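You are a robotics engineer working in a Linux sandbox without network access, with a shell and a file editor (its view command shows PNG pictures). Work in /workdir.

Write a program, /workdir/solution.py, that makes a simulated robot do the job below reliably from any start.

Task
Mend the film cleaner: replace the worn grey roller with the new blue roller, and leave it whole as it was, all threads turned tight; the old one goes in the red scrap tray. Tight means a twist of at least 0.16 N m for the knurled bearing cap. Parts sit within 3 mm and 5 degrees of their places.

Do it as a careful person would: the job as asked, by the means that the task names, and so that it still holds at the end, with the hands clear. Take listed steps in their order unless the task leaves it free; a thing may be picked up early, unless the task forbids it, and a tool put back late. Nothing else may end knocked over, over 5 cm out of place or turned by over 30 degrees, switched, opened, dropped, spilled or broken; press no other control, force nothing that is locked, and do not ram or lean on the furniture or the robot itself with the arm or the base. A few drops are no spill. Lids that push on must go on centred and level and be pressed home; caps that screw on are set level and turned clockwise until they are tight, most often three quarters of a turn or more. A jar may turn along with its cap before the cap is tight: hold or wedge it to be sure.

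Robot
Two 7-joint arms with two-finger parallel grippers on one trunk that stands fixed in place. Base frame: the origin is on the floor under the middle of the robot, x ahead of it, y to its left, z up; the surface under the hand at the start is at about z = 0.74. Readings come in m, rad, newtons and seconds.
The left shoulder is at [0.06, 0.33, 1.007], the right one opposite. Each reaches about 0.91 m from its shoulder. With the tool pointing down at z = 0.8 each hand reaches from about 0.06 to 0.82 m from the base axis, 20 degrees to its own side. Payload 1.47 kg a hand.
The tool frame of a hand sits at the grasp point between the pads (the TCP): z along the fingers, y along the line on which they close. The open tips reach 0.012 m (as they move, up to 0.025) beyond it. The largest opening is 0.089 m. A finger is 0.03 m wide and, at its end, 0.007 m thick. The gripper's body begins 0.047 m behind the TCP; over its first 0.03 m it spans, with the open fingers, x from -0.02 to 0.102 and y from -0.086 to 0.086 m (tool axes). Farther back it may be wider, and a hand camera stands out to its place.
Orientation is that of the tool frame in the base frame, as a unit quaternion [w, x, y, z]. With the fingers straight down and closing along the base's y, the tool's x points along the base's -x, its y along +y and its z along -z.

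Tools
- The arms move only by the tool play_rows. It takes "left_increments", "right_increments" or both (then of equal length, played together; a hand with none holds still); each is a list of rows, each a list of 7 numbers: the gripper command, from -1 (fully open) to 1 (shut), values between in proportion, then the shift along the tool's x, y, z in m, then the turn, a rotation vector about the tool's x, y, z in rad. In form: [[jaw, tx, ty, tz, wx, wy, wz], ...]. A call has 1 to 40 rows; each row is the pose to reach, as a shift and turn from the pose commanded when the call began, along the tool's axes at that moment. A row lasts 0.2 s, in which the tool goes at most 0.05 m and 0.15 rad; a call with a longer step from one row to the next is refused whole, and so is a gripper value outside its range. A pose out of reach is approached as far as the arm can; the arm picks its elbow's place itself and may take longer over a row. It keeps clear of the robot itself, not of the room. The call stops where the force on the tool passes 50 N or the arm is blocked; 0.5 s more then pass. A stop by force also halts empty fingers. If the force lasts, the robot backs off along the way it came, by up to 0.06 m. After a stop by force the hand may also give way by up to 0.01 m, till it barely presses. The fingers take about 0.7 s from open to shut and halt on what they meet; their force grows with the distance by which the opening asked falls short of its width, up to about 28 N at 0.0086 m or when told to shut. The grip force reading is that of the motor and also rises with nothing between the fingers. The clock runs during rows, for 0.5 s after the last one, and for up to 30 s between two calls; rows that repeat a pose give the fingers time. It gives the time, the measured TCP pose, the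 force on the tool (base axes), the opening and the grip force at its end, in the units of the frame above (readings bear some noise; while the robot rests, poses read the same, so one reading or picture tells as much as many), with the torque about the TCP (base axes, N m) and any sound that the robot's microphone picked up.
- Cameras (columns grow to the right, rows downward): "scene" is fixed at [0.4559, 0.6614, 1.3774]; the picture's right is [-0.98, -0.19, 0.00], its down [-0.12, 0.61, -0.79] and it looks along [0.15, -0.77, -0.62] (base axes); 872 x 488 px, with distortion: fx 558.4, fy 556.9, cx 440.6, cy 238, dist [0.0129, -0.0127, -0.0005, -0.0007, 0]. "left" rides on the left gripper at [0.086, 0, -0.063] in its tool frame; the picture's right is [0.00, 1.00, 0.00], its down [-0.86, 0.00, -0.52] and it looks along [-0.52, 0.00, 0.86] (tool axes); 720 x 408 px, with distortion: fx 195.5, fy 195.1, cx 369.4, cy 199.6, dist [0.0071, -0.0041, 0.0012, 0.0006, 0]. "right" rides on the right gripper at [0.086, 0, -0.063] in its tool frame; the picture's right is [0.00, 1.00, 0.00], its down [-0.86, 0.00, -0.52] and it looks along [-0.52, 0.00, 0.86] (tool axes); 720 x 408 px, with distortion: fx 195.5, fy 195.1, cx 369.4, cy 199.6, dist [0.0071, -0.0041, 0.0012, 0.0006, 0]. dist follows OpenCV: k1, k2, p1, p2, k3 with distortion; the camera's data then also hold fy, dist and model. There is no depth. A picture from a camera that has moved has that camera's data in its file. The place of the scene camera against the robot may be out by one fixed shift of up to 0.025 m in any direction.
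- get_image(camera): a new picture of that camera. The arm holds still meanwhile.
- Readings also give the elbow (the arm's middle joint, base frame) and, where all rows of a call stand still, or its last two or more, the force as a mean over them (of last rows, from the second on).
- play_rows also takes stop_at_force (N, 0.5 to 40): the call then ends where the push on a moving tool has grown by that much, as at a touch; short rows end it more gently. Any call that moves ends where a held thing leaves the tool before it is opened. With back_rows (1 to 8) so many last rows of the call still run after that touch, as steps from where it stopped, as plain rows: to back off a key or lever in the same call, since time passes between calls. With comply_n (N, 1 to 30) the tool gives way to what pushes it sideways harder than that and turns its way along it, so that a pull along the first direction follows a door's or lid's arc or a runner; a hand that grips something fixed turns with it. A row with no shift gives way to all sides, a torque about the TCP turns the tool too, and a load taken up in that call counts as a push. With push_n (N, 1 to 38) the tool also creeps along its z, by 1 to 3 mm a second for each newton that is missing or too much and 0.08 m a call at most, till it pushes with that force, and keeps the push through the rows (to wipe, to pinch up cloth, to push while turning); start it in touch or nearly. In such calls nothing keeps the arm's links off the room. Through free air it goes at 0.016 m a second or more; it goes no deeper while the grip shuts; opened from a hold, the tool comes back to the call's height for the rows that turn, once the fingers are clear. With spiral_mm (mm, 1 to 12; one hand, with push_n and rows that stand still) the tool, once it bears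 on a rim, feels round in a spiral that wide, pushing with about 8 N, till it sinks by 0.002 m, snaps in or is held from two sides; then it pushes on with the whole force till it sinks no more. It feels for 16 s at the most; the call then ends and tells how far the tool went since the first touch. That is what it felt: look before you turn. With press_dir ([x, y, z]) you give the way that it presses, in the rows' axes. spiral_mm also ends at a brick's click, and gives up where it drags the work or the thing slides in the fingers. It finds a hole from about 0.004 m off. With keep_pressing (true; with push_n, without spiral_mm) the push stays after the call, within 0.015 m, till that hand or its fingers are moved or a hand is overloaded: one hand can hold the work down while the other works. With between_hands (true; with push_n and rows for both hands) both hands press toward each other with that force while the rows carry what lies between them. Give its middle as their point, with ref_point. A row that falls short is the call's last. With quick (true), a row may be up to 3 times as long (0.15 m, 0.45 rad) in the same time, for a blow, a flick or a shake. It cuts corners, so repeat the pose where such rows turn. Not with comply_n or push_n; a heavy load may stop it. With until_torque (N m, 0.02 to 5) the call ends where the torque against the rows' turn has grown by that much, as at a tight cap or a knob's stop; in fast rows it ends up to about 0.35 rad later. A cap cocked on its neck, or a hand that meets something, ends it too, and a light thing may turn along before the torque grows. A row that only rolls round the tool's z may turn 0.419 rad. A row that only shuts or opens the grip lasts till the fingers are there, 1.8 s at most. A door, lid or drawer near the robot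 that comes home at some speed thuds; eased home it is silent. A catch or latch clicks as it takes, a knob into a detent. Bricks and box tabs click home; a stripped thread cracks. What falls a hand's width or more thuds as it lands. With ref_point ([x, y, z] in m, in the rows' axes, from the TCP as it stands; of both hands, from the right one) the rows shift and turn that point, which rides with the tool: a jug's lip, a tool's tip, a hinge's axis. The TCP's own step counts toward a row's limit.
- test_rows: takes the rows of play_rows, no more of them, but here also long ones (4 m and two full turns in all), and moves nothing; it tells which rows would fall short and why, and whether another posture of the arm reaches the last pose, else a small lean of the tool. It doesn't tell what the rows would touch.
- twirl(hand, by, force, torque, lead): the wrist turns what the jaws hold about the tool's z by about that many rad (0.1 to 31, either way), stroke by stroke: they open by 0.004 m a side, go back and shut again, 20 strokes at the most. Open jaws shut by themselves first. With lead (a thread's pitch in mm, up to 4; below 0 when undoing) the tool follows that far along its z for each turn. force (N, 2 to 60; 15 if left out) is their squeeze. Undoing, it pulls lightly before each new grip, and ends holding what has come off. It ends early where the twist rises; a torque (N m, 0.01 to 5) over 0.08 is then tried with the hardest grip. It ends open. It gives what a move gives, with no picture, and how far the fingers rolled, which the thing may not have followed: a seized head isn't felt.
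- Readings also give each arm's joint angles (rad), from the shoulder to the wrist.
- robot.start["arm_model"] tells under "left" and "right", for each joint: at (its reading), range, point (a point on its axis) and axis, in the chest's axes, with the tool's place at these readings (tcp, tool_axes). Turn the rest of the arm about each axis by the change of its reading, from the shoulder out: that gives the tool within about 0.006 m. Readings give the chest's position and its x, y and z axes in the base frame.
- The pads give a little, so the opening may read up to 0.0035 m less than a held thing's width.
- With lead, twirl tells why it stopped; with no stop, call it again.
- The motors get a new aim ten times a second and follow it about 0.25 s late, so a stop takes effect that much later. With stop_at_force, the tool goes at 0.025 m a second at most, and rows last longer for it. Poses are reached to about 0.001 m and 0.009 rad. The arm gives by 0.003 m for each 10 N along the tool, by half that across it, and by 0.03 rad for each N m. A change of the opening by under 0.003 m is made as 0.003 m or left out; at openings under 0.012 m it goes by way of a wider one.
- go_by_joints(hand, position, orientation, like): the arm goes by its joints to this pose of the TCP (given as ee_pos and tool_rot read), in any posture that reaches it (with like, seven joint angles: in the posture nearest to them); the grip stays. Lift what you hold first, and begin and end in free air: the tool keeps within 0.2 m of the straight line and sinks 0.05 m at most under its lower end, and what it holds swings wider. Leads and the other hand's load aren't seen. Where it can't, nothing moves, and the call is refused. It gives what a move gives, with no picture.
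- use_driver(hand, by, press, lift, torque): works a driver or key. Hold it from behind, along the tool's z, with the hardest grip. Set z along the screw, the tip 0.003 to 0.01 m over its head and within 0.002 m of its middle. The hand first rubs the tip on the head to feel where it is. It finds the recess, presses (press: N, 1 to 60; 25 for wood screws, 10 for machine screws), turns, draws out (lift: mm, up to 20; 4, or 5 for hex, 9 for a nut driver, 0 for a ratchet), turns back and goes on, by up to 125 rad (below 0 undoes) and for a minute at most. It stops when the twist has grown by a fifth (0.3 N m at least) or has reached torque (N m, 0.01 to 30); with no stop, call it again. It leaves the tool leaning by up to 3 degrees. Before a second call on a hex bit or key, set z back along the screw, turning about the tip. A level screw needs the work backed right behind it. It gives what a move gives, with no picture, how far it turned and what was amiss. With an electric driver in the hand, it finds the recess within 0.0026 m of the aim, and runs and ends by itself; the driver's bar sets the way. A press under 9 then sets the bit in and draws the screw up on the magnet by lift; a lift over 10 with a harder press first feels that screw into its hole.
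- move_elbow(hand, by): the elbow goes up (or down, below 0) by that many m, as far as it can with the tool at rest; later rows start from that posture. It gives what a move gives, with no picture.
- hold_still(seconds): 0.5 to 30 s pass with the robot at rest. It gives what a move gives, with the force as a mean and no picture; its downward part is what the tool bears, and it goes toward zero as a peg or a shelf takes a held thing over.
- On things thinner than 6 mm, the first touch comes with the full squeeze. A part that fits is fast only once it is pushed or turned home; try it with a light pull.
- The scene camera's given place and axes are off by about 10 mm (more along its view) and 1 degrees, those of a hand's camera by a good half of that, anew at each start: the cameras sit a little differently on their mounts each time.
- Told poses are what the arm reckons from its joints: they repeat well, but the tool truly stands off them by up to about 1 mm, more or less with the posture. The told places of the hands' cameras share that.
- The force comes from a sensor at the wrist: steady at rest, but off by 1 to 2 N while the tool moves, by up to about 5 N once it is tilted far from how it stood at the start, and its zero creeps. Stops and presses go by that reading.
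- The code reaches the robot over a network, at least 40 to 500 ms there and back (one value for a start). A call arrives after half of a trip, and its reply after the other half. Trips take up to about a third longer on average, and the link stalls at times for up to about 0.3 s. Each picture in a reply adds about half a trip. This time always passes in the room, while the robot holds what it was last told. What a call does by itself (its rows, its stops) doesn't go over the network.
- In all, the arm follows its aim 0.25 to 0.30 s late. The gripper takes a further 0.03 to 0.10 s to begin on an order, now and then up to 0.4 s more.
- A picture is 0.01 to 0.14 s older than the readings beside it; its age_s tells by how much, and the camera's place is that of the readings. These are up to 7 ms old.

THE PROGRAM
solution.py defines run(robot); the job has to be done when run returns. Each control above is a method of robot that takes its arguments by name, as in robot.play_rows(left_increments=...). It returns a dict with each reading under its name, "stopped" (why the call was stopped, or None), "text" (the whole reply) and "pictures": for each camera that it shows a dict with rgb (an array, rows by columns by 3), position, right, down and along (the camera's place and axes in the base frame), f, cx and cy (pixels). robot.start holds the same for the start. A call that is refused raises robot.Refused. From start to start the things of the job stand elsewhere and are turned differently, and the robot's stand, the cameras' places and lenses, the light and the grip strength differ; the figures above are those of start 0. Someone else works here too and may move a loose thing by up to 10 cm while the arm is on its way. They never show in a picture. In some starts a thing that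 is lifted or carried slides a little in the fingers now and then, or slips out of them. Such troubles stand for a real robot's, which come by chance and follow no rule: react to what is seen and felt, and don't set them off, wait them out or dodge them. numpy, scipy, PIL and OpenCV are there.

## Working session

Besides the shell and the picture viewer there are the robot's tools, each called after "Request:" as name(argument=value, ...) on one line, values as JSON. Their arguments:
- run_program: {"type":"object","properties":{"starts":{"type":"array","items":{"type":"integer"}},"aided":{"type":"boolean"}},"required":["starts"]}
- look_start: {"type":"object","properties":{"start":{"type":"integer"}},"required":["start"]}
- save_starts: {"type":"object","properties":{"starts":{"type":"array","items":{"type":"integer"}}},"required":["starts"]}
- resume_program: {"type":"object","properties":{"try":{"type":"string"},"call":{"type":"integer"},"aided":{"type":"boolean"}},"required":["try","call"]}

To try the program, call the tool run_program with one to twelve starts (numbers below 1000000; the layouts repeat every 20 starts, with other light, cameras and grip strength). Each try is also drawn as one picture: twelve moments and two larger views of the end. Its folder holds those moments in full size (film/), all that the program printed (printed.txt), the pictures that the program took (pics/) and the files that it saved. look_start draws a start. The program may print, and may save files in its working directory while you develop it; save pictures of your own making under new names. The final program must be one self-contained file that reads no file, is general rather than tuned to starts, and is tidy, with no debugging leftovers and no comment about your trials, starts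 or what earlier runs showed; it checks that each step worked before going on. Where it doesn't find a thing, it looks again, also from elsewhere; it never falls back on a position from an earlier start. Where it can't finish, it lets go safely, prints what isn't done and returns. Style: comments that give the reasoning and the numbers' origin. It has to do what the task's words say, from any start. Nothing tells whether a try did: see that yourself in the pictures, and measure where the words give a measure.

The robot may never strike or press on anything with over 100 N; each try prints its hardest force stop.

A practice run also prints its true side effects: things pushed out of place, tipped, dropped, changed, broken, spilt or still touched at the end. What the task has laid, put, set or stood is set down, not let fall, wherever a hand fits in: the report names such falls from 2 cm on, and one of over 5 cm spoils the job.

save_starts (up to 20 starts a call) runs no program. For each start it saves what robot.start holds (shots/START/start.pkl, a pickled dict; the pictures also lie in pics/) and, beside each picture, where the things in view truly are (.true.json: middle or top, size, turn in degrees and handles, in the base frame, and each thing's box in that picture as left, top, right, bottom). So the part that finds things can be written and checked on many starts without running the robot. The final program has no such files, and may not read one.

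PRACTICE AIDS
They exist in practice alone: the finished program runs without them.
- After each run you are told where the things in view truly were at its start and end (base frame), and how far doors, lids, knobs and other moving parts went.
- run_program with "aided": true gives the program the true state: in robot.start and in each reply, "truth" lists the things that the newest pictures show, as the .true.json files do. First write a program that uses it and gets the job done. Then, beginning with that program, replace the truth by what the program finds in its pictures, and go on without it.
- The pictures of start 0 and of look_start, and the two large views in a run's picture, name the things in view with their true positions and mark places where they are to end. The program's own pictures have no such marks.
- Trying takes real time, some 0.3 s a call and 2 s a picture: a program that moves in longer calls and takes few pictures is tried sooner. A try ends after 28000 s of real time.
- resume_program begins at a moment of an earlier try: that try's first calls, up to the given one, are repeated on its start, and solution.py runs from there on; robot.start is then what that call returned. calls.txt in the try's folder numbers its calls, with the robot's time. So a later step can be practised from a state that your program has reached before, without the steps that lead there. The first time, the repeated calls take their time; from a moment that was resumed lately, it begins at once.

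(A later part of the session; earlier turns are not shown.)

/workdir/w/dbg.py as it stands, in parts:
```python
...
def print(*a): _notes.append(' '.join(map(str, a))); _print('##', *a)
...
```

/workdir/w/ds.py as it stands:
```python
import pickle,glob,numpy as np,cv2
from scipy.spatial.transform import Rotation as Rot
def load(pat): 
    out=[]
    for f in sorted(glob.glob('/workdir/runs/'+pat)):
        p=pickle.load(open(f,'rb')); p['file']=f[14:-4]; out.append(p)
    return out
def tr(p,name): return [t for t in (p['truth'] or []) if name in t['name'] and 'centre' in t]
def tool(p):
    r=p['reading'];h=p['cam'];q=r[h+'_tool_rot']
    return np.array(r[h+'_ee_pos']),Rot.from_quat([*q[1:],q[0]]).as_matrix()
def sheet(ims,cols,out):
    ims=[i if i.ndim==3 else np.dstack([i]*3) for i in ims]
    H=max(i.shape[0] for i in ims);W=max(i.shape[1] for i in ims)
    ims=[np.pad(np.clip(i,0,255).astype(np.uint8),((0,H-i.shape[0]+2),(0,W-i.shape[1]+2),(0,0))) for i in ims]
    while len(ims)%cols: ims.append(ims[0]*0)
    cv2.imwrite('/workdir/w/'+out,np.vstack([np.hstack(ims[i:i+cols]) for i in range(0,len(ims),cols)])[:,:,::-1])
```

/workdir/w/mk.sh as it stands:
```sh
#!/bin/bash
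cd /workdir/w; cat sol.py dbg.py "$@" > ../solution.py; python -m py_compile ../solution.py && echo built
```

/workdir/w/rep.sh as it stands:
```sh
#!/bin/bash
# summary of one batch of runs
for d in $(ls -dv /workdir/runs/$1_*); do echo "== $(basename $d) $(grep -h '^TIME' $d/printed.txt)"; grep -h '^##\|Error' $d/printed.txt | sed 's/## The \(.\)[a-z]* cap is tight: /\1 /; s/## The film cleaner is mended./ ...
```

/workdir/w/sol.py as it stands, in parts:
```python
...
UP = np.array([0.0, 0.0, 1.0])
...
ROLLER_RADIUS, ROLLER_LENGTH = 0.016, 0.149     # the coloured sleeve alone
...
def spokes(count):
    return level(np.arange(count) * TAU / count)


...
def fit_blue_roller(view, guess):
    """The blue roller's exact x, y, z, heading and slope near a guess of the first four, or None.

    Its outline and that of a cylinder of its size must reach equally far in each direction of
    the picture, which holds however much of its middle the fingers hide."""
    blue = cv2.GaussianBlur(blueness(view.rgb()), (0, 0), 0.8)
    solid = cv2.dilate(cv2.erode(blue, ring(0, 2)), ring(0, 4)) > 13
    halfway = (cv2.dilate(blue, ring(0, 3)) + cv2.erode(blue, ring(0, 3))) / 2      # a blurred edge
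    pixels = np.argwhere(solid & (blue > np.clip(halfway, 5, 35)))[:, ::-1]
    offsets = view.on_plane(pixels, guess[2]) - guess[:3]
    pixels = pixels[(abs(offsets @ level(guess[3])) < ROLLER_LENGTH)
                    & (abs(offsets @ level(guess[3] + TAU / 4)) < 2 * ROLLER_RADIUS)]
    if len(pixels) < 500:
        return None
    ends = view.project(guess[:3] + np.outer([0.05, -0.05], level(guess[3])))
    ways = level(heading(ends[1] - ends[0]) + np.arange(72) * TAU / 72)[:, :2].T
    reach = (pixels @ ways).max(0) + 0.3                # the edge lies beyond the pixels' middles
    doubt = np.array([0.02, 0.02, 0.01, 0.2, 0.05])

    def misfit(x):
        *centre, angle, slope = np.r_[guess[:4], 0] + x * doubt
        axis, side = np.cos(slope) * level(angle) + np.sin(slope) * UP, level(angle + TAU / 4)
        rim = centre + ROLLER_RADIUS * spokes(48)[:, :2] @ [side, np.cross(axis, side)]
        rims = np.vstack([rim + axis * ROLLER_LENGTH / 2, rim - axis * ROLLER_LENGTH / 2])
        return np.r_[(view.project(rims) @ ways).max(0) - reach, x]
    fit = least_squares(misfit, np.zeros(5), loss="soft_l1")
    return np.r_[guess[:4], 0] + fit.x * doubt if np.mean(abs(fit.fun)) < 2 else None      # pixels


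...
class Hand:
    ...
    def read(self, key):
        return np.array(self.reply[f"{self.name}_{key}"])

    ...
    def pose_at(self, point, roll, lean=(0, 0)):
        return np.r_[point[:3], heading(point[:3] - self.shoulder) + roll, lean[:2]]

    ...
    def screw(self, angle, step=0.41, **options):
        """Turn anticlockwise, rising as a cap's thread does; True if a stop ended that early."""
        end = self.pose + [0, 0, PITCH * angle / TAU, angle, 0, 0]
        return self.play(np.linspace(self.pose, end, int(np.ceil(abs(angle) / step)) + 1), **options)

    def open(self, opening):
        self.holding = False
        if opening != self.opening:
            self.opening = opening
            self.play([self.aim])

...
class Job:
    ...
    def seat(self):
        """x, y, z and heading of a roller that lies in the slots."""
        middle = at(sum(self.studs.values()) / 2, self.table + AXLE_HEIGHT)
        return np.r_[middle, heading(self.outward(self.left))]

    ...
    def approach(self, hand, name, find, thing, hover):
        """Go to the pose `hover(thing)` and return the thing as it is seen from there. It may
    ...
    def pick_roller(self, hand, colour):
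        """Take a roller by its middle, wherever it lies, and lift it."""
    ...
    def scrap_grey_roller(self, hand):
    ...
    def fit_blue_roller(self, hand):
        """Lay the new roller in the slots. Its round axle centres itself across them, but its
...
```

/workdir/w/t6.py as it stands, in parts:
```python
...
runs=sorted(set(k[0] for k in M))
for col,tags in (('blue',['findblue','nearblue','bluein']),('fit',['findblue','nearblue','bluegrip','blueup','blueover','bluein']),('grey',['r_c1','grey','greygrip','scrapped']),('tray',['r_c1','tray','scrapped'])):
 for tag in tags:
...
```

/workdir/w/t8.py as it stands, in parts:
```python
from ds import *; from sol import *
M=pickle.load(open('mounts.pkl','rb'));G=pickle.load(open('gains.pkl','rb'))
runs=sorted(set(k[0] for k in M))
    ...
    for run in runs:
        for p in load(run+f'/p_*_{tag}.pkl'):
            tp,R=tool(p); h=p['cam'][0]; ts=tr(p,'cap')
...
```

```bash
cd /workdir; w/rep.sh 008; grep -h STATE runs/008*/printed.txt | sed 's/array//g' | cut -c1-330; grep -v "regrip" runs/008_start9/printed.txt | cut -c1-235 | sed -n '1,50p'
```

```text
== 008_start1 TIME 493.6
l 3.0 0.60|r 3.0 0.59|OK|
== 008_start3 TIME 544.9
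l 2.9 0.53|r 3.0 0.50|OK|
== 008_start9 TIME 481.8
l 3.0 0.63|r 3.0 0.48|OK|
== 008_start12 TIME 494.4
l 3.0 0.46|r 3.0 0.62|OK|
STATE table 0.740494796073426 studs [([0.5808, 0.1403, 0.8091]), ([ 0.581 , -0.0714,  0.8095])] seen [([0.5796, 0.1393, 0.8091]), ([ 0.5813, -0.071 ,  0.8095])] mounts [([ -0.8765,  -0.2434,  -2.2623, -10.2333,   2.401 ,  -1.7957]), ([ 4.9375,  0.3269, -8.5257, -7.4116, -1.7542, -6.0246])]
STATE table 0.7400025336028435 studs [([0.63  , 0.2398, 0.8091]), ([0.6299, 0.0295, 0.809 ])] seen [([0.6306, 0.2401, 0.8091]), ([0.6295, 0.0295, 0.809 ])] mounts [([-3.8109, -0.3334, -5.8619, -4.356 , -4.1659, -0.8182]), ([-4.0516, -0.8099,  4.0289,  1.5731,  4.6877, -8.0179])]
STATE table 0.7401938569377047 studs [([0.6803, 0.1401, 0.8085]), ([ 0.6806, -0.0702,  0.8092])] seen [([0.6789, 0.1402, 0.8085]), ([ 0.6805, -0.0711,  0.8092])] mounts [([ 0.6714, -4.6436,  0.4466, -5.508 , -1.1594, -0.4923]), ([-0.5022,  2.8124, -8.277 , -6.0444,  0.2769, 14.6832])]
STATE table 0.7395997015043227 studs [([0.5805, 0.0406, 0.8089]), ([ 0.5798, -0.1702,  0.8086])] seen [([0.5799, 0.0414, 0.8089]), ([ 0.5793, -0.1708,  0.8086])] mounts [([ -3.682 ,  -2.9493, -16.4348,  -3.1976,   1.5077,   1.3985]), ([ 2.0413, -4.9081, -3.9   , -4.5764, -1.673 , -1.4522])]
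t8 l cate_cleaner.seek.survey.travel.go [0.5742 0.0858 1.0068 0.2487] e [ 0.4 -1.3 -2.2] [ 0  6 -3] F [ 0.1 -0.2  0.2] T [0.02 0.02 0.  ] w 0.0888 j [ 0.1  0.3  0.4 -2.3]  
LOOK 0 locate_cleaner.seek.survey
    find_dots  [ 0.5859 -0.1526  0.809 ] err [ 5.9 17.4 -0. ]; [0.5845 0.0476 0.809 ] err [ 4.5  7.6 -0. ]
    find_cleaners  [ 0.5852 -0.0525  0.809  -1.5639] err [ 5.2 12.5 36. ]
t10 l cate_cleaner.seek.survey.travel.go [ 0.5454 -0.0244  1.0066  0.062 ] e [ 0.1 -1.5 -2.4] [ 1  4 -2] F [-0.3 -0.1  0.2] T [ 0.01 -0.05  0.  ] w 0.0888 j [ 0.3  0.5  0.5 -2.3]  
LOOK 1 locate_cleaner.seek.survey
    find_dots  [0.5827 0.0411 0.809 ] err [ 2.7  1.1 -0. ]; [ 0.5845 -0.1582  0.809 ] err [ 4.5 11.8 -0. ]
    find_cleaners  [ 0.5836 -0.0586  0.809   1.5797] err [ 3.6  6.4 36. ]
    SEEK film cleaner [ 0.5917 -0.0605  0.7917  1.5797]
t12 l measure_cap.sight.go [0.5467 0.0683 0.9107 0.1964] e [-0.   0.2 -1. ] [0 6 1] F [0.2 0.  0.1] T [0.   0.04 0.  ] w 0.0888 j [ 0.1  0.4  0.5 -2.3]  
LOOK 2 measure_cap.sight
    find_dots  [0.5926 0.0467 0.7917] err [ 12.6   6.7 -17.3]
t17 l measure_cap.sight.go [0.5928 0.0471 0.8506 2.6526] e [ 0.4  0.5 -1.2] [0 2 1] F [-0.1  0.   0. ] T [ 0.   -0.02  0.  ] w 0.0888 j [0.4 0.6 0.  0. ]  
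LOOK 3 measure_cap.sight
    find_dots  [0.5655 0.0447 0.7918] err [-14.5   4.7 -17.2]
t19 l measure_cap.open [0.5927 0.0471 0.8509 2.6526] e [ 0.2  0.3 -0.5] [0 2 1] F [-0.1 -0.2 -0.1] T [ 0.02 -0.02  0.  ] w 0.0 j [0.4 0.6 0.1 0. ]  
t24 l measure_cap.go [0.5813 0.0424 0.8502 0.1822] e [ 0.6 -0.1 -0.4] [-3  2 -2] F [ 0.3 -0.2 -0.1] T [0.03 0.04 0.  ] w 0.0 j [ 0.1  0.6  0.5 -2.2]  
t26 l measure_cap.feel [0.5804 0.0419 0.8329 0.1822] e [-0.3 -0.6 32.3] [-3  4 -2] F [0.4 0.  0.6] T [0.02 0.03 0.  ] w 0.0 j [ 0.1  0.6  0.5 -2.2]  the force on the tool changed  IH [ 0.8 -1.9 38.9] y-90 t0 z0.794
t27 l measure_cap.go [0.5814 0.0419 0.8385 0.1822] e [ 0.7 -0.6 -0.4] [-3  2 -2] F [ 0.3 -0.1 -0.1] T [0.   0.04 0.  ] w 0.0 j [ 0.1  0.6  0.5 -2.2]  
t28 l measure_cap.open [0.5811 0.0419 0.8389 0.1822] e [ 0.4 -0.6  0. ] [-3  2 -2] F [0.2 0.  0. ] T [0.   0.03 0.  ] w 0.0888 j [ 0.1  0.6  0.5 -2.2]  
t30 l measure_cap.sight.go [0.5807 0.0423 0.8149 0.1822] e [-0.  -0.2  0. ] [-3  4 -2] F [ 0.3 -0.1  0. ] T [ 0.02  0.04 -0.01] w 0.0888 j [ 0.1  0.6  0.5 -2.2]  IH [ 1.2 -2.2 20.9] y-90 t0 z0.794
LOOK 4 measure_cap.sight
    find_dots  [0.568  0.0389 0.8089] err [-12.   -1.1  -0.1]
t34 l measure_cap.sight.go [0.5801 0.0412 0.815  2.638 ] e [ 0.3 -0.5  0.1] [ 3 -4 -1] F [ 0.3 -0.1  0. ] T [0.02 0.05 0.  ] w 0.0888 j [0.5 0.6 0.  0. ]  IH [ 0.4  1.  21. ] y-90 t0 z0.794
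LOOK 5 measure_cap.sight
    find_dots  [0.58   0.0413 0.8089] err [-0.   1.3 -0.1]; [0.6434 0.095  0.8089]
t40 l measure_cap.sight.go [0.5801 0.0419 0.8153 5.0922] e [0.2 0.3 0.4] [ 5 -4 -2] F [ 0.4 -0.2 -0.1] T [ 0.03  0.05 -0.01] w 0.0888 j [ 0.8  0.6 -0.4  2.3]  IH [-1.6 -0.8 21.3] y-90 t0 z0.794
LOOK 6 measure_cap.sight
    find_dots  [0.5802 0.0411 0.8089] err [ 0.2  1.1 -0.1]
t41 l measure_cap.sight.go [ 0.5806 -0.0278  0.8195  4.7209] e [ 0.   0.7 -0.4] [ 0  1 -1] F [ 0.3 -0.3  0.1] T [0.05 0.05 0.  ] w 0.0888 j [ 0.8  0.7 -0.3  2. ]  
LOOK 7 measure_cap.sight
    find_dots  [0.5799 0.0402 0.8089] err [-0.1  0.2 -0.1]
t43 l ove_cap.free_spot.survey.travel.go [ 0.5806 -0.0287  0.8532  4.7209] e [ 0.  -0.2  0.3] [ 0  1 -4] F [ 0.3 -0.3 -0.1] T [ 0.04  0.04 -0.01] w 0.0888 j [ 0.8  0.7 -0.3  2.1]  
t51 l ove_cap.free_spot.survey.travel.go [ 0.4226  0.0194  0.9397 -0.02  ] e [ 0.3 -0.2 -0.2] [-2  2 -2] F [ 0.4 -0.5 -0.2] T [ 0.07  0.07 -0.01] w 0.0888 j [ 0.4  0.1  0.3 -2.4]  
LOOK 8 remove_cap.free_spot.survey
t52 l remove_cap.pick_cap.open [ 0.4226  0.0193  0.9397 -0.018 ] e [ 0.2 -0.2 -0.1] [ 1  1 -1] F [ 0.2 -0.4  0.1] T [0.06 0.03 0.  ] w 0.0696 j [ 0.4  0.1  0.3 -2.4]  
t57 l ve_cap.pick_cap.approach.travel.go [0.5798 0.0412 0.8522 2.6342] e [-0.2 -0.2 -0.7] [-1 -1  4] F [ 0.2 -0.8 -0.1] T [0.12 0.05 0.  ] w 0.0696 j [ 0.6  0.5 -0.1 -0. ]  
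t58 l ve_cap.pick_cap.approach.travel.go [0.5799 0.0411 0.8438 2.6342] e [-0.1 -0.3 -0.1] [-1 -1  4] F [ 0.2 -0.2  0. ] T [0.03 0.03 0.  ] w 0.0696 j [ 0.6  0.5 -0.1 -0. ]  
LOOK 9 remove_cap.pick_cap.approach
    find_dots  [0.5799 0.0417 0.8089] err [-0.1  1.7 -0.1]
t60 l remove_cap.pick_cap.go [0.5794 0.0422 0.8366 2.6342] e [-0.6  0.8 -0.3] [-1 -1  4] F [ 0.2 -0.4  0. ] T [0.06 0.02 0.  ] w 0.0696 j [ 0.6  0.6 -0.1 -0. ]  
t62 l remove_cap.pick_cap.feel [0.5794 0.0412 0.812  2.6342] e [-0.6 -0.2  0.1] [-1 -2 -1] F [ 0.2 -0.4  0. ] T [0.06 0.03 0.  ] w 0.0696 j [ 0.6  0.6 -0.1 -0. ]  IH [ 1.1  0.7 18. ] y-90 t0 z0.794
t69 l remove_cap.pick_cap.unscrew.screw [0.5801 0.0408 0.8136 5.0878] e [ 0.1 -0.7  0.7] [ 0 -2  2] F [ 0.1 -2.9  0. ] T [ 0.07  0.06 -0.03] w 0.0341 j [ 0.9  0.7 -0.5  2.2]  IH [-0.7 -0.4 18.6] y-171 t0 z0.795
t79 l remove_cap.pick_cap.unscrew.screw [0.5801 0.0405 0.8141 5.085 ] e [-0.2  0.  -0.3] [ 0 -2 -4] F [ 0.1 -0.8  0.1] T [0.08 0.07 0.03] w 0.0348 j [ 0.9  0.7 -0.5  2.2]  IH [-0.4 -0.3 18.1] y110 t0 z0.796
t89 l remove_cap.pick_cap.unscrew.screw [0.5805 0.0406 0.8157 5.0878] e [0.3 0.4 0.3] [ 3 -1  2] F [ 0.2 -0.8  0.1] T [0.06 0.06 0.02] w 0.0345 j [ 0.9  0.7 -0.5  2.2]  IH [-0.4 -0.7 18.7] y31 t0 z0.797
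t99 l remove_cap.pick_cap.unscrew.screw [0.5806 0.0403 0.8168 5.0878] e [-0.  -0.2  0.4] [ 2 -2  0] F [ 0.3 -0.4  0. ] T [ 0.03  0.02 -0.01] w 0.0345 j [ 0.9  0.7 -0.5  2.2]  IH [-0.  -0.7 18.8] y-48 t0 z0.798
t101 l remove_cap.pick_cap.unscrew.feel [0.5812 0.0406 0.8327 5.085 ] e [ 0.6  0.1 -0.2] [-1 -2  0] F [ 0.2 -0.3 -0.6] T [0.05 0.03 0.  ] w 0.0345 j [ 0.9  0.6 -0.5  2.2]  IH [-0.5 -0.4 18.7] y-48 t0 z0.814
t103 l remove_cap.travel.go [ 0.4521 -0.0065  0.8335  4.8837] e [-0.5 -0.1  0.6] [-1  3  3] F [ 0.2 -0.2 -0.5] T [ 0.04  0.04 -0.01] w 0.0345 j [ 1.2  0.4 -0.5  2.3]  IH [ 0.5  0.  18.5] y-60 t1 z0.815
t104 l remove_cap.travel.go [ 0.452  -0.0069  0.7848  4.8837] e [-0.6 -0.5 -0.1] [-1  4  5] F [ 0.4 -0.3 -0.3] T [0.05 0.06 0.  ] w 0.0345 j [ 1.2  0.5 -0.5  2.2]  IH [-0.2  0.1 18.8] y-60 t1 z0.766
t106 l remove_cap.feel [ 0.4528 -0.0066  0.7738  4.8837] e [ 0.2 -0.2  8.9] [-1  3  3] F [ 0.2 -0.4  0.3] T [0.08 0.05 0.  ] w 0.0345 j [ 1.2  0.5 -0.5  2.2]  the force on the tool changed  IH [-0.3 -0.8 18.8] y-60 t1 z0.755
```

View /workdir/runs/008_start3/film.png

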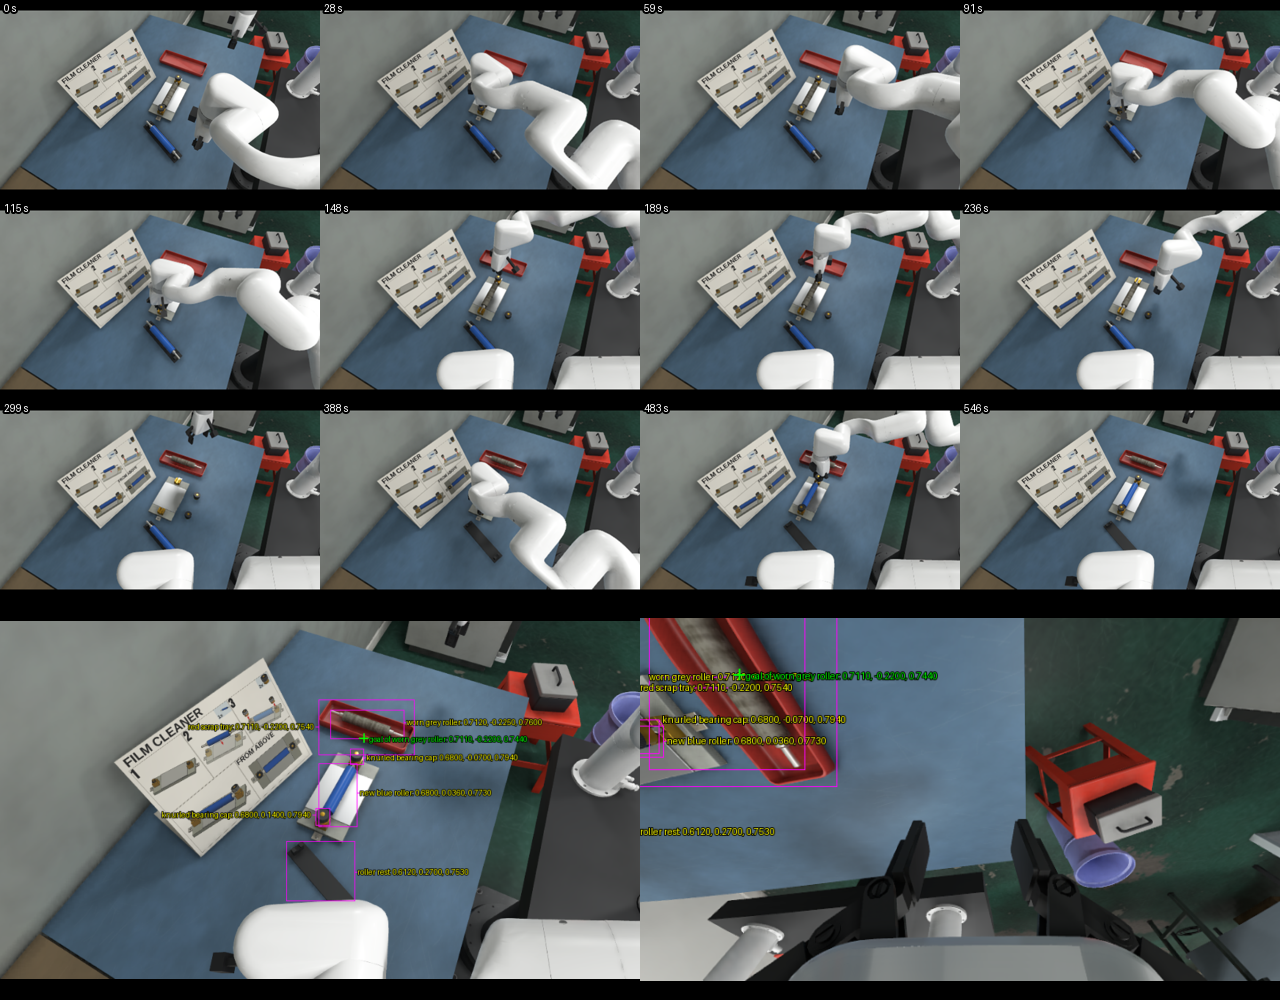

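```bash
cd /workdir; grep -h "refit_cap.screw" runs/008_start9/printed.txt | cut -c1-230; grep -A60 "LOOK.*fit_blue_roller.pick_roller$" runs/008_start3/printed.txt | cut -c1-220 | head -22; cd w; cat > t9.py <<'E'
from ds import *; from sol import *
ims=[]
for pat in ['008_start1/p_*fit_blue_roller.pkl','007_start1/p_*blueover.pkl','008_start1/p_*scrap_grey_roller.pick_roller.approach.pkl','007_start1/p_*greyup.pkl']:
    p=load(pat)[0]; ims.append(cv2.resize(p['rgb'][:220,270:470],None,fx=2,fy=2,interpolation=cv2.INTER_CUBIC))
sheet(ims,4,'m2.png')
a=cv2.imread('/workdir/shots/0/pics/000_scene.png'); b=cv2.resize(a[70:450,50:500],None,fx=3.5,fy=3.5,interpolation=cv2.INTER_CUBIC); c=cv2.imread('m2.png')
cv2.imwrite('m.png',np.vstack([c[:,:b.shape[1]],b]))
E
python t9.py
```

```text
t343 l refit_cap.screw [0.58   0.0405 0.8151 0.1862] e [-0.4 -0.1  1.1] [ 5 -1 -4] F [-0.4  0.6  1.7] T [-0.08 -0.14 -0.03] w 0.0341 j [-0.   0.7  0.6 -2.2]  IH [ 0.1 -0.5 18.1] y83 t0 z0.797
t353 l refit_cap.screw [0.5801 0.0406 0.8139 0.1842] e [-0.4  0.1  1.1] [ 1 -2 -2] F [-0.7  1.2  2.3] T [-0.09 -0.11 -0.04] w 0.0348 j [-0.   0.7  0.6 -2.2]  IH [ 0.2 -0.5 17.9] y162 t0 z0.796
t364 l refit_cap.screw [0.5799 0.0403 0.8132 0.1782] e [-0.6 -0.1  1.5] [-5  3  1] F [-2.1  1.5  3.2] T [0.06 0.05 0.02] w 0.0345 j [ 0.   0.7  0.6 -2.2]  IH [-0.  -0.3 18.2] y-119 t0 z0.795
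t378 l refit_cap.screw [0.5803 0.0404 0.8112 1.2198] e [-0.3 -0.2  0.9] [1035    2   -4] F [ 1.5 -1.   0.1] T [ 0.02  0.09 -0.17] w 0.0345 j [ 0.2  0.6  0.4 -1.2] : the torque grew by the amount IH [ 0.5  0.2 17.2] y20 t0 z0.794
t384 l refit_cap.screw [0.5806 0.0403 0.8121 3.0856] e [ 0.1 -0.3  0.2] [ 8 -2  0] F [ 0.3 -0.6 -0.4] T [0.01 0.07 0.18] w 0.0345 j [0.4 0.6 0.1 0.5]  IH [-0.6  0.3 18.1] y16 t0 z0.794
t385 l refit_cap.screw [0.5806 0.0403 0.8121 3.0315] e [ 0.1 -0.3  0.2] [14 -2  0] F [ 0.4 -0.3 -0.5] T [0.01 0.09 0.23] w 0.0345 j [0.4 0.6 0.1 0.4]  IH [-0.6  0.3 18.1] y13 t0 z0.794
t386 l refit_cap.screw [0.5806 0.0403 0.812  2.9733] e [ 0.1 -0.3  0.1] [16 -2  2] F [ 0.4 -0.3 -0.3] T [0.02 0.09 0.25] w 0.0345 j [0.4 0.6 0.1 0.4]  IH [-0.5  0.4 18. ] y10 t0 z0.794
t388 l refit_cap.screw [0.5806 0.0403 0.812  2.909 ] e [ 0.1 -0.3  0.1] [12 -2  2] F [ 0.3 -0.1 -0.5] T [0.   0.09 0.28] w 0.0345 j [0.4 0.6 0.1 0.3]  IH [-0.5  0.4 18. ] y6 t0 z0.794
t389 l refit_cap.screw [0.5806 0.0403 0.812  2.8527] e [ 0.1 -0.3  0.1] [15 -2  2] F [ 0.  -0.5 -0.3] T [0.03 0.06 0.24] w 0.0345 j [0.4 0.6 0.1 0.3]  IH [-0.5  0.4 18. ] y3 t0 z0.794
t390 l refit_cap.screw [0.5807 0.0402 0.812  2.8021] e [ 0.2 -0.4  0.2] [25 -2  2] F [ 0.5 -0.9 -0.3] T [0.02 0.07 0.62] w 0.0345 j [0.4 0.6 0.1 0.2]  IH [-0.6  0.4 18. ] y2 t0 z0.794
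t428 r refit_cap.screw [ 0.5799 -0.1703  0.8154  0.9854] e [ 0.1 -0.   1.5] [-3  0  2] F [-2.4 -0.3  3.4] T [-0.03  0.05  0.03] w 0.0341 j [ 0.5  0.4 -0.2  2.4]  IH [-0.3  0.1 18.4] y74 t0 z0.797
t439 r refit_cap.screw [ 0.5798 -0.1705  0.8133  0.9827] e [ 0.2 -0.   1. ] [-6 -1  1] F [-0.8  0.3  3.7] T [0.   0.28 0.02] w 0.0348 j [ 0.5  0.4 -0.2  2.4]  IH [-0.6  0.1 17.3] y153 t0 z0.796
t450 r refit_cap.screw [ 0.5797 -0.1707  0.8123  0.9899] e [-0.  -0.5  1.3] [ 1 -5  1] F [-2.1 -2.8  3.6] T [0.24 0.33 0.02] w 0.0348 j [ 0.5  0.5 -0.3  2.3]  IH [-0.8  0.2 17.3] y-129 t0 z0.795
t464 r refit_cap.screw [ 0.58   -0.1706  0.8117  2.0028] e [ 0.2 -0.6  1.8] [1015   -4    4] F [0.1 0.2 0.1] T [-0.06 -0.01 -0.14] w 0.0335 j [ 0.4  0.4 -0.1  1.4] ): the torque grew by the amoun IH [-0.6 -0.3 17.7] y9 t0 z0.794
t470 r refit_cap.screw [ 0.5797 -0.1705  0.8114  3.8915] e [-0.2 -0.2 -0.2] [11 -2 -1] F [ 0.3 -0.4 -0.3] T [-0.05  0.    0.21] w 0.0348 j [ 0.1  0.5  0.2 -0.4]  IH [ 0.6 -0.2 17.4] y7 t0 z0.794
t471 r refit_cap.screw [ 0.5797 -0.1705  0.8114  3.8294] e [-0.2 -0.2 -0.2] [ 9 -3 -1] F [-0.1 -0.3 -0.1] T [-0.04 -0.02  0.24] w 0.0348 j [ 0.1  0.5  0.2 -0.3]  IH [ 0.6 -0.3 17.4] y3 t0 z0.794
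t473 r refit_cap.screw [ 0.5797 -0.1705  0.8114  3.7699] e [-0.2 -0.2 -0.2] [10 -3 -1] F [ 0.   0.2 -0.2] T [-0.02  0.01  0.29] w 0.0348 j [ 0.1  0.5  0.2 -0.2]  IH [ 0.6 -0.3 17.4] y0 t0 z0.794
t474 r refit_cap.screw [ 0.5797 -0.1705  0.8114  3.7111] e [-0.2 -0.2 -0.2] [11 -3 -1] F [-0.4 -0.1 -0.3] T [-0.05 -0.07  0.28] w 0.0348 j [ 0.1  0.5  0.2 -0.2]  IH [ 0.5 -0.3 17.4] y-4 t0 z0.794
t475 r refit_cap.screw [ 0.5798 -0.1704  0.8114  3.6573] e [-0.1 -0.1 -0.2] [17 -3  1] F [ 0.2 -0.1 -0.3] T [-0.09  0.    0.47] w 0.0348 j [ 0.1  0.4  0.2 -0.1]  IH [ 0.4 -0.3 17.4] y-7 t0 z0.794
LOOK 28 fit_blue_roller.pick_roller
    fit_blue_roller  [0.6108 0.2702 0.7617 2.7274 0.0321] err [-1.2  0.2 -2.3]
t328 l fit_blue_roller.pick_roller.open [0.6107 0.2698 0.8137 2.7244] e [ 0.4 -0.2 -0.2] [1 1 0] F [-0.7  0.4  0.2] T [-0.06 -0.11  0.  ] w 0.0519 j [-0.1  0.5  0.2 -0.2]  
t329 l fit_blue_roller.pick_roller.go [0.611  0.2697 0.8076 2.7244] e [ 0.2 -0.5 -0.1] [-3  2  0] F [0.  0.  0.4] T [ 0.   -0.01  0.  ] w 0.0519 j [-0.1  0.5  0.2 -0.2]  
t332 l fit_blue_roller.pick_roller.feel [0.6105 0.2699 0.773  2.7244] e [-0.3 -0.3  0.3] [-3 -5 -5] F [-0.2  0.1  0.6] T [-0.02 -0.05 -0.01] w 0.0519 j [-0.1  0.6  0.2 -0.2]  IH [ 1.3 -0.7  9. ] y-24 t15 z0.764
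t333 l _blue_roller.pick_roller.grip.open [0.6107 0.2698 0.7732 2.7244] e [-0.  -0.3  0.4] [-2 -3 -3] F [0.8 0.2 2.4] T [0.11 0.45 0.  ] w 0.0316 j [-0.1  0.6  0.2 -0.2]  IH [1.5 0.2 9.2] y-24 t15 z0.764
t337 l fit_blue_roller.pick_roller.feel [0.6106 0.2709 0.8276 2.7244] e [-0.1  0.8 -0.6] [-2 -3 -1] F [ 0.1  0.  -2.6] T [ 0.    0.01 -0.02] w 0.0316 j [-0.1  0.4  0.2 -0.2]  IH [1.6 0.2 9.6] y-24 t15 z0.818
t341 l fit_blue_roller.go [0.6786 0.0348 0.8289 4.711 ] e [-0.5 -0.4  0.7] [-3 -4  1] F [-0.5 -0.1 -2.2] T [ 0.01 -0.04 -0.01] w 0.0316 j [ 0.5  0.9 -0.1  2. ]  IH [1.2 0.4 8.9] y90 t15 z0.82
LOOK 29 fit_blue_roller
    fit_blue_roller  [ 0.678   0.0354  0.8182  1.5714 -0.0221] err [-1.  -0.6 -0.8]
t343 l fit_blue_roller.go [0.6801 0.0353 0.811  4.7096] e [-0.   0.3 -0.2] [-4 -3  6] F [-0.1  0.8 -2.6] T [-0.13 -0.04  0.  ] w 0.0316 j [ 0.5  0.9 -0.1  2. ]  IH [ 0.7 -0.  10. ] y90 t15 z0.801
t346 l fit_blue_roller.feel [0.6803 0.0347 0.782  4.7096] e [ 0.2 -0.3  4.8] [-4  6  3] F [-0.1  0.4 -1.9] T [-0.16  0.01 -0.03] w 0.0316 j [ 0.5  1.  -0.1  2. ] : the force on the tool changed IH [ 1.2 -0.3  9. ] y90 t1
t348 l fit_blue_roller.open [0.6803 0.0347 0.7821 4.711 ] e [ 0.2 -0.3  0.1] [-3  7  1] F [-0.2  0.3  0.3] T [-0.04 -0.05 -0.01] w 0.0519 j [ 0.5  1.  -0.1  2. ]  IH [ 1.2 -0.3  9.1] y90 t15 z0.773
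t349 l fit_blue_roller.go [0.681  0.0349 0.8284 4.711 ] e [ 0.9 -0.1  0.2] [-3  7  1] F [-0.2  0.2  0.5] T [-0.03 -0.05 -0.01] w 0.0519 j [ 0.5  0.9 -0.1  2. ]  
LOOK 30 fit_blue_roller
    fit_blue_roller  [ 0.6796  0.0347  0.7701  1.5716 -0.0243] err [-0.4 -1.3 -2.9]
t351 l refit_cap.pick_cap.open [0.681  0.0348 0.8281 4.711 ] e [ 0.6 -0.1 -0.2] [-2  5  1] F [-0.3  0.4  0.3] T [-0.06 -0.07 -0.01] w 0.07 j [ 0.5  0.9 -0.1  2. ]  
t353 l it_cap.pick_cap.approach.travel.go [0.6806 0.0344 0.8538 4.7096] e [ 0.2 -0.5  0.6] [-3  3  2] F [0.1 0.2 0.2] T [-0.02  0.01 -0.01] w 0.07 j [ 0.5  0.9 -0.1  2. ]  
t357 l it_cap.pick_cap.approach.travel.go [0.5495 0.0984 0.8531 2.7021] e [ 0.  -0.1 -0.1] [ 2 -4  1] F [0.  0.2 0.2] T [-0.02 -0.02  0.  ] w 0.07 j [0.2 0.4 0.3 0.1]  
t358 l it_cap.pick_cap.approach.travel.go [0.549  0.0987 0.8046 2.704 ] e [-0.5  0.2  0.1] [ 4  0 -2] F [-0.5  0.4  0.4] T [-0.06 -0.1  -0.01] w 0.07 j [0.2 0.5 0.2 0.1]  
LOOK 31 refit_cap.pick_cap.approach
    find_dots  [0.5482 0.0987 0.7695] err [-0.8  0.7 -0.5]
```

View /workdir/w/m.png

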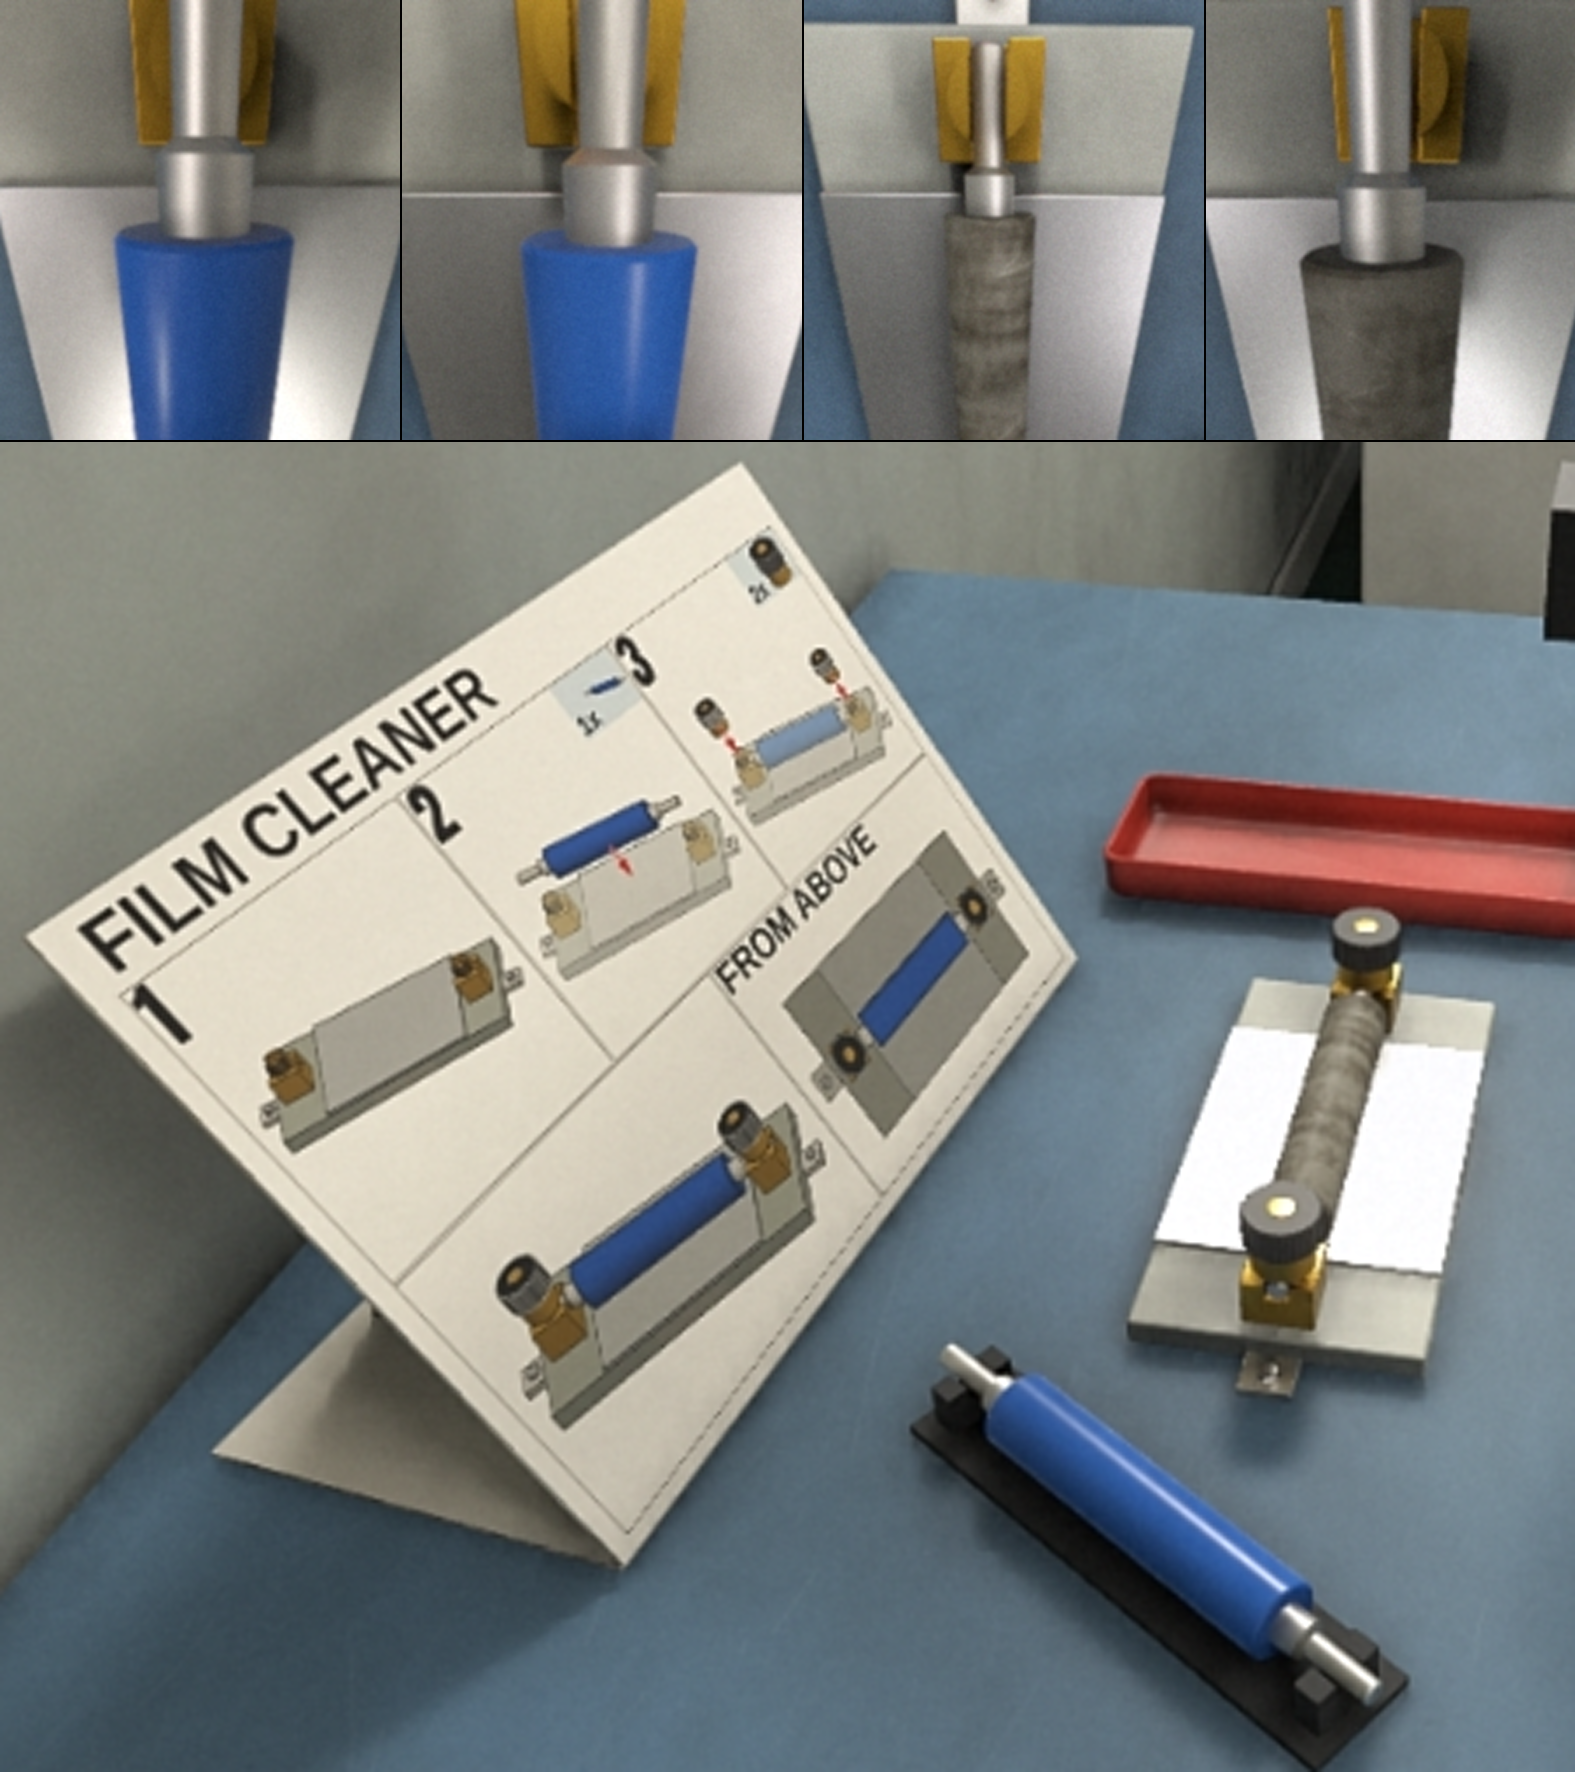

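```bash
cd /workdir/w; cat > t10.py <<'E'
from ds import *
np.set_printoptions(suppress=True,linewidth=200,precision=1)
src=open('sol.py').read()
src=src.replace('''        rim = centre + ROLLER_RADIUS * spokes(48)[:, :2] @ [side, np.cross(axis, side)]
        rims = np.vstack([rim + axis * ROLLER_LENGTH / 2, rim - axis * ROLLER_LENGTH / 2])
''','''        circle = spokes(48)[:, :2] @ [side, np.cross(axis, side)]
        rims = np.vstack([centre + end * (0.075 - CH + cut) * axis + (ROLLER_RADIUS - cut) * circle for end in (-1, 1) for cut in (0, CH)])
''').replace(".max(0) + 0.3 ",".max(0) + OFF ")
g={}; exec(src,g)
M=pickle.load(open('mounts.pkl','rb'));G=pickle.load(open('gains.pkl','rb'))
runs=sorted(set(k[0] for k in M)-{'007_start12'})[::2]
D={tag:[(p,run) for run in runs for p in load(run+f'/p_*_{tag}.pkl')] for tag in ['findblue','nearblue','bluegrip','bluein']}
for ch,off in ((0.001,0.3),(0.002,0.3),(0.001,0.6),(0.0015,0.6),(0.002,0.6),(0.0015,0.9)):
  g['CH'],g['OFF']=ch,off; out=[]
  for tag,ps in D.items():
    E=[]
    for p,run in ps:
        c=np.array(tr(p,'blue')[0]['centre']); tp,R=tool(p)
        if g['apart'](c,tp)>0.02: continue
        x=g['fit_blue_roller'](g['View'](p,M[run,'l'],G[run,'l']),np.r_[c+0.002,g['heading'](R[:,0])])
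        E.append(np.r_[R[:,0]@(x[:3]-c),x[2]-c[2],x[4]]*1e3)
    out.append(f'{tag} {np.mean(E,0)}')
  print(ch,off,*out)
E
python t10.py
```

```text
0.001 0.3 findblue [ -0.6  -1.4 -26.7] nearblue [ -0.1  -0.1 -16. ] bluegrip [ 0.1 -0.2 -5.2] bluein [ -1.8  -1.8 -18.7]
0.002 0.3 findblue [ -0.1   0.7 -16.1] nearblue [ 0.4  1.3 -7.8] bluegrip [ 0.7  0.6 -1. ] bluein [ -1.3  -0.2 -10. ]
0.001 0.6 findblue [ -0.3  -0.1 -20.3] nearblue [  0.1   0.5 -13.1] bluegrip [ 0.3  0.1 -4.2] bluein [ -1.6  -1.  -15. ]
0.0015 0.6 findblue [ -0.1   0.9 -14.7] nearblue [ 0.3  1.3 -8.8] bluegrip [ 0.5  0.6 -2. ] bluein [ -1.4  -0.2 -10.6]
0.002 0.6 findblue [ 0.2  2.  -9.5] nearblue [ 0.6  2.  -4.9] bluegrip [0.8 1.  0. ] bluein [-1.1  0.6 -6.3]
0.0015 0.9 findblue [ 0.2  2.2 -8.5] nearblue [ 0.5  1.9 -5.9] bluegrip [ 0.6  0.9 -1. ] bluein [-1.2  0.5 -7. ]
```

```bash
cd /workdir/w; cat > ed.py <<'E'
import sys
class Ed:
    def __init__(s,f='/workdir/w/sol.py'): s.f=f; s.s=open(f).read()
    def r(s,a,b):
        assert s.s.count(a)==1,(s.s.count(a),a); s.s=s.s.replace(a,b)
    def between(s,a,b,new):
        assert s.s.count(a)==1,(s.s.count(a),a); i=s.s.index(a); j=s.s.index(b,i); s.s=s.s[:i]+new+s.s[j:]
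    def w(s): open(s.f,'w').write(s.s)
E
python - <<'E'
from ed import *
e=Ed()
e.r('''        rim = centre + ROLLER_RADIUS * spokes(48)[:, :2] @ [side, np.cross(axis, side)]
        rims = np.vstack([rim + axis * ROLLER_LENGTH / 2, rim - axis * ROLLER_LENGTH / 2])
''','''        circle = spokes(48)[:, :2] @ [side, np.cross(axis, side)]
        rims = np.vstack([centre + end * (ROLLER_LENGTH / 2 - ROLLER_BEVEL + cut) * axis + (ROLLER_RADIUS - cut) * circle
                          for end in (-1, 1) for cut in (0, ROLLER_BEVEL)])
''')
e.r(".max(0) + 0.3 ",".max(0) + 0.4 ")
e.r("ROLLER_RADIUS, ROLLER_LENGTH = 0.016, 0.149     # the coloured sleeve alone\nAXLE_LENGTH = 0.238\n","ROLLER_RADIUS, ROLLER_LENGTH, ROLLER_BEVEL = 0.016, 0.15, 0.0015        # the coloured sleeve alone\n")
e.r("top + 0.06 * UP, np.pi","top + 0.07 * UP, np.pi")
e.r("hand.pose_at(top + 0.05 * UP, first))","hand.pose_at(top + 0.06 * UP, first))")
e.r('''range(16):     # the twist builds up over the thread's last half radian
            hand.screw(-0.06)''','''range(25):     # the twist builds up over the thread's last half radian
            hand.screw(-0.035)''')
e.r("roller[2] > seat[2] + 0.003","roller[2] > seat[2] + 0.004")
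e.w()
E
./mk.sh
```

```text
built
```

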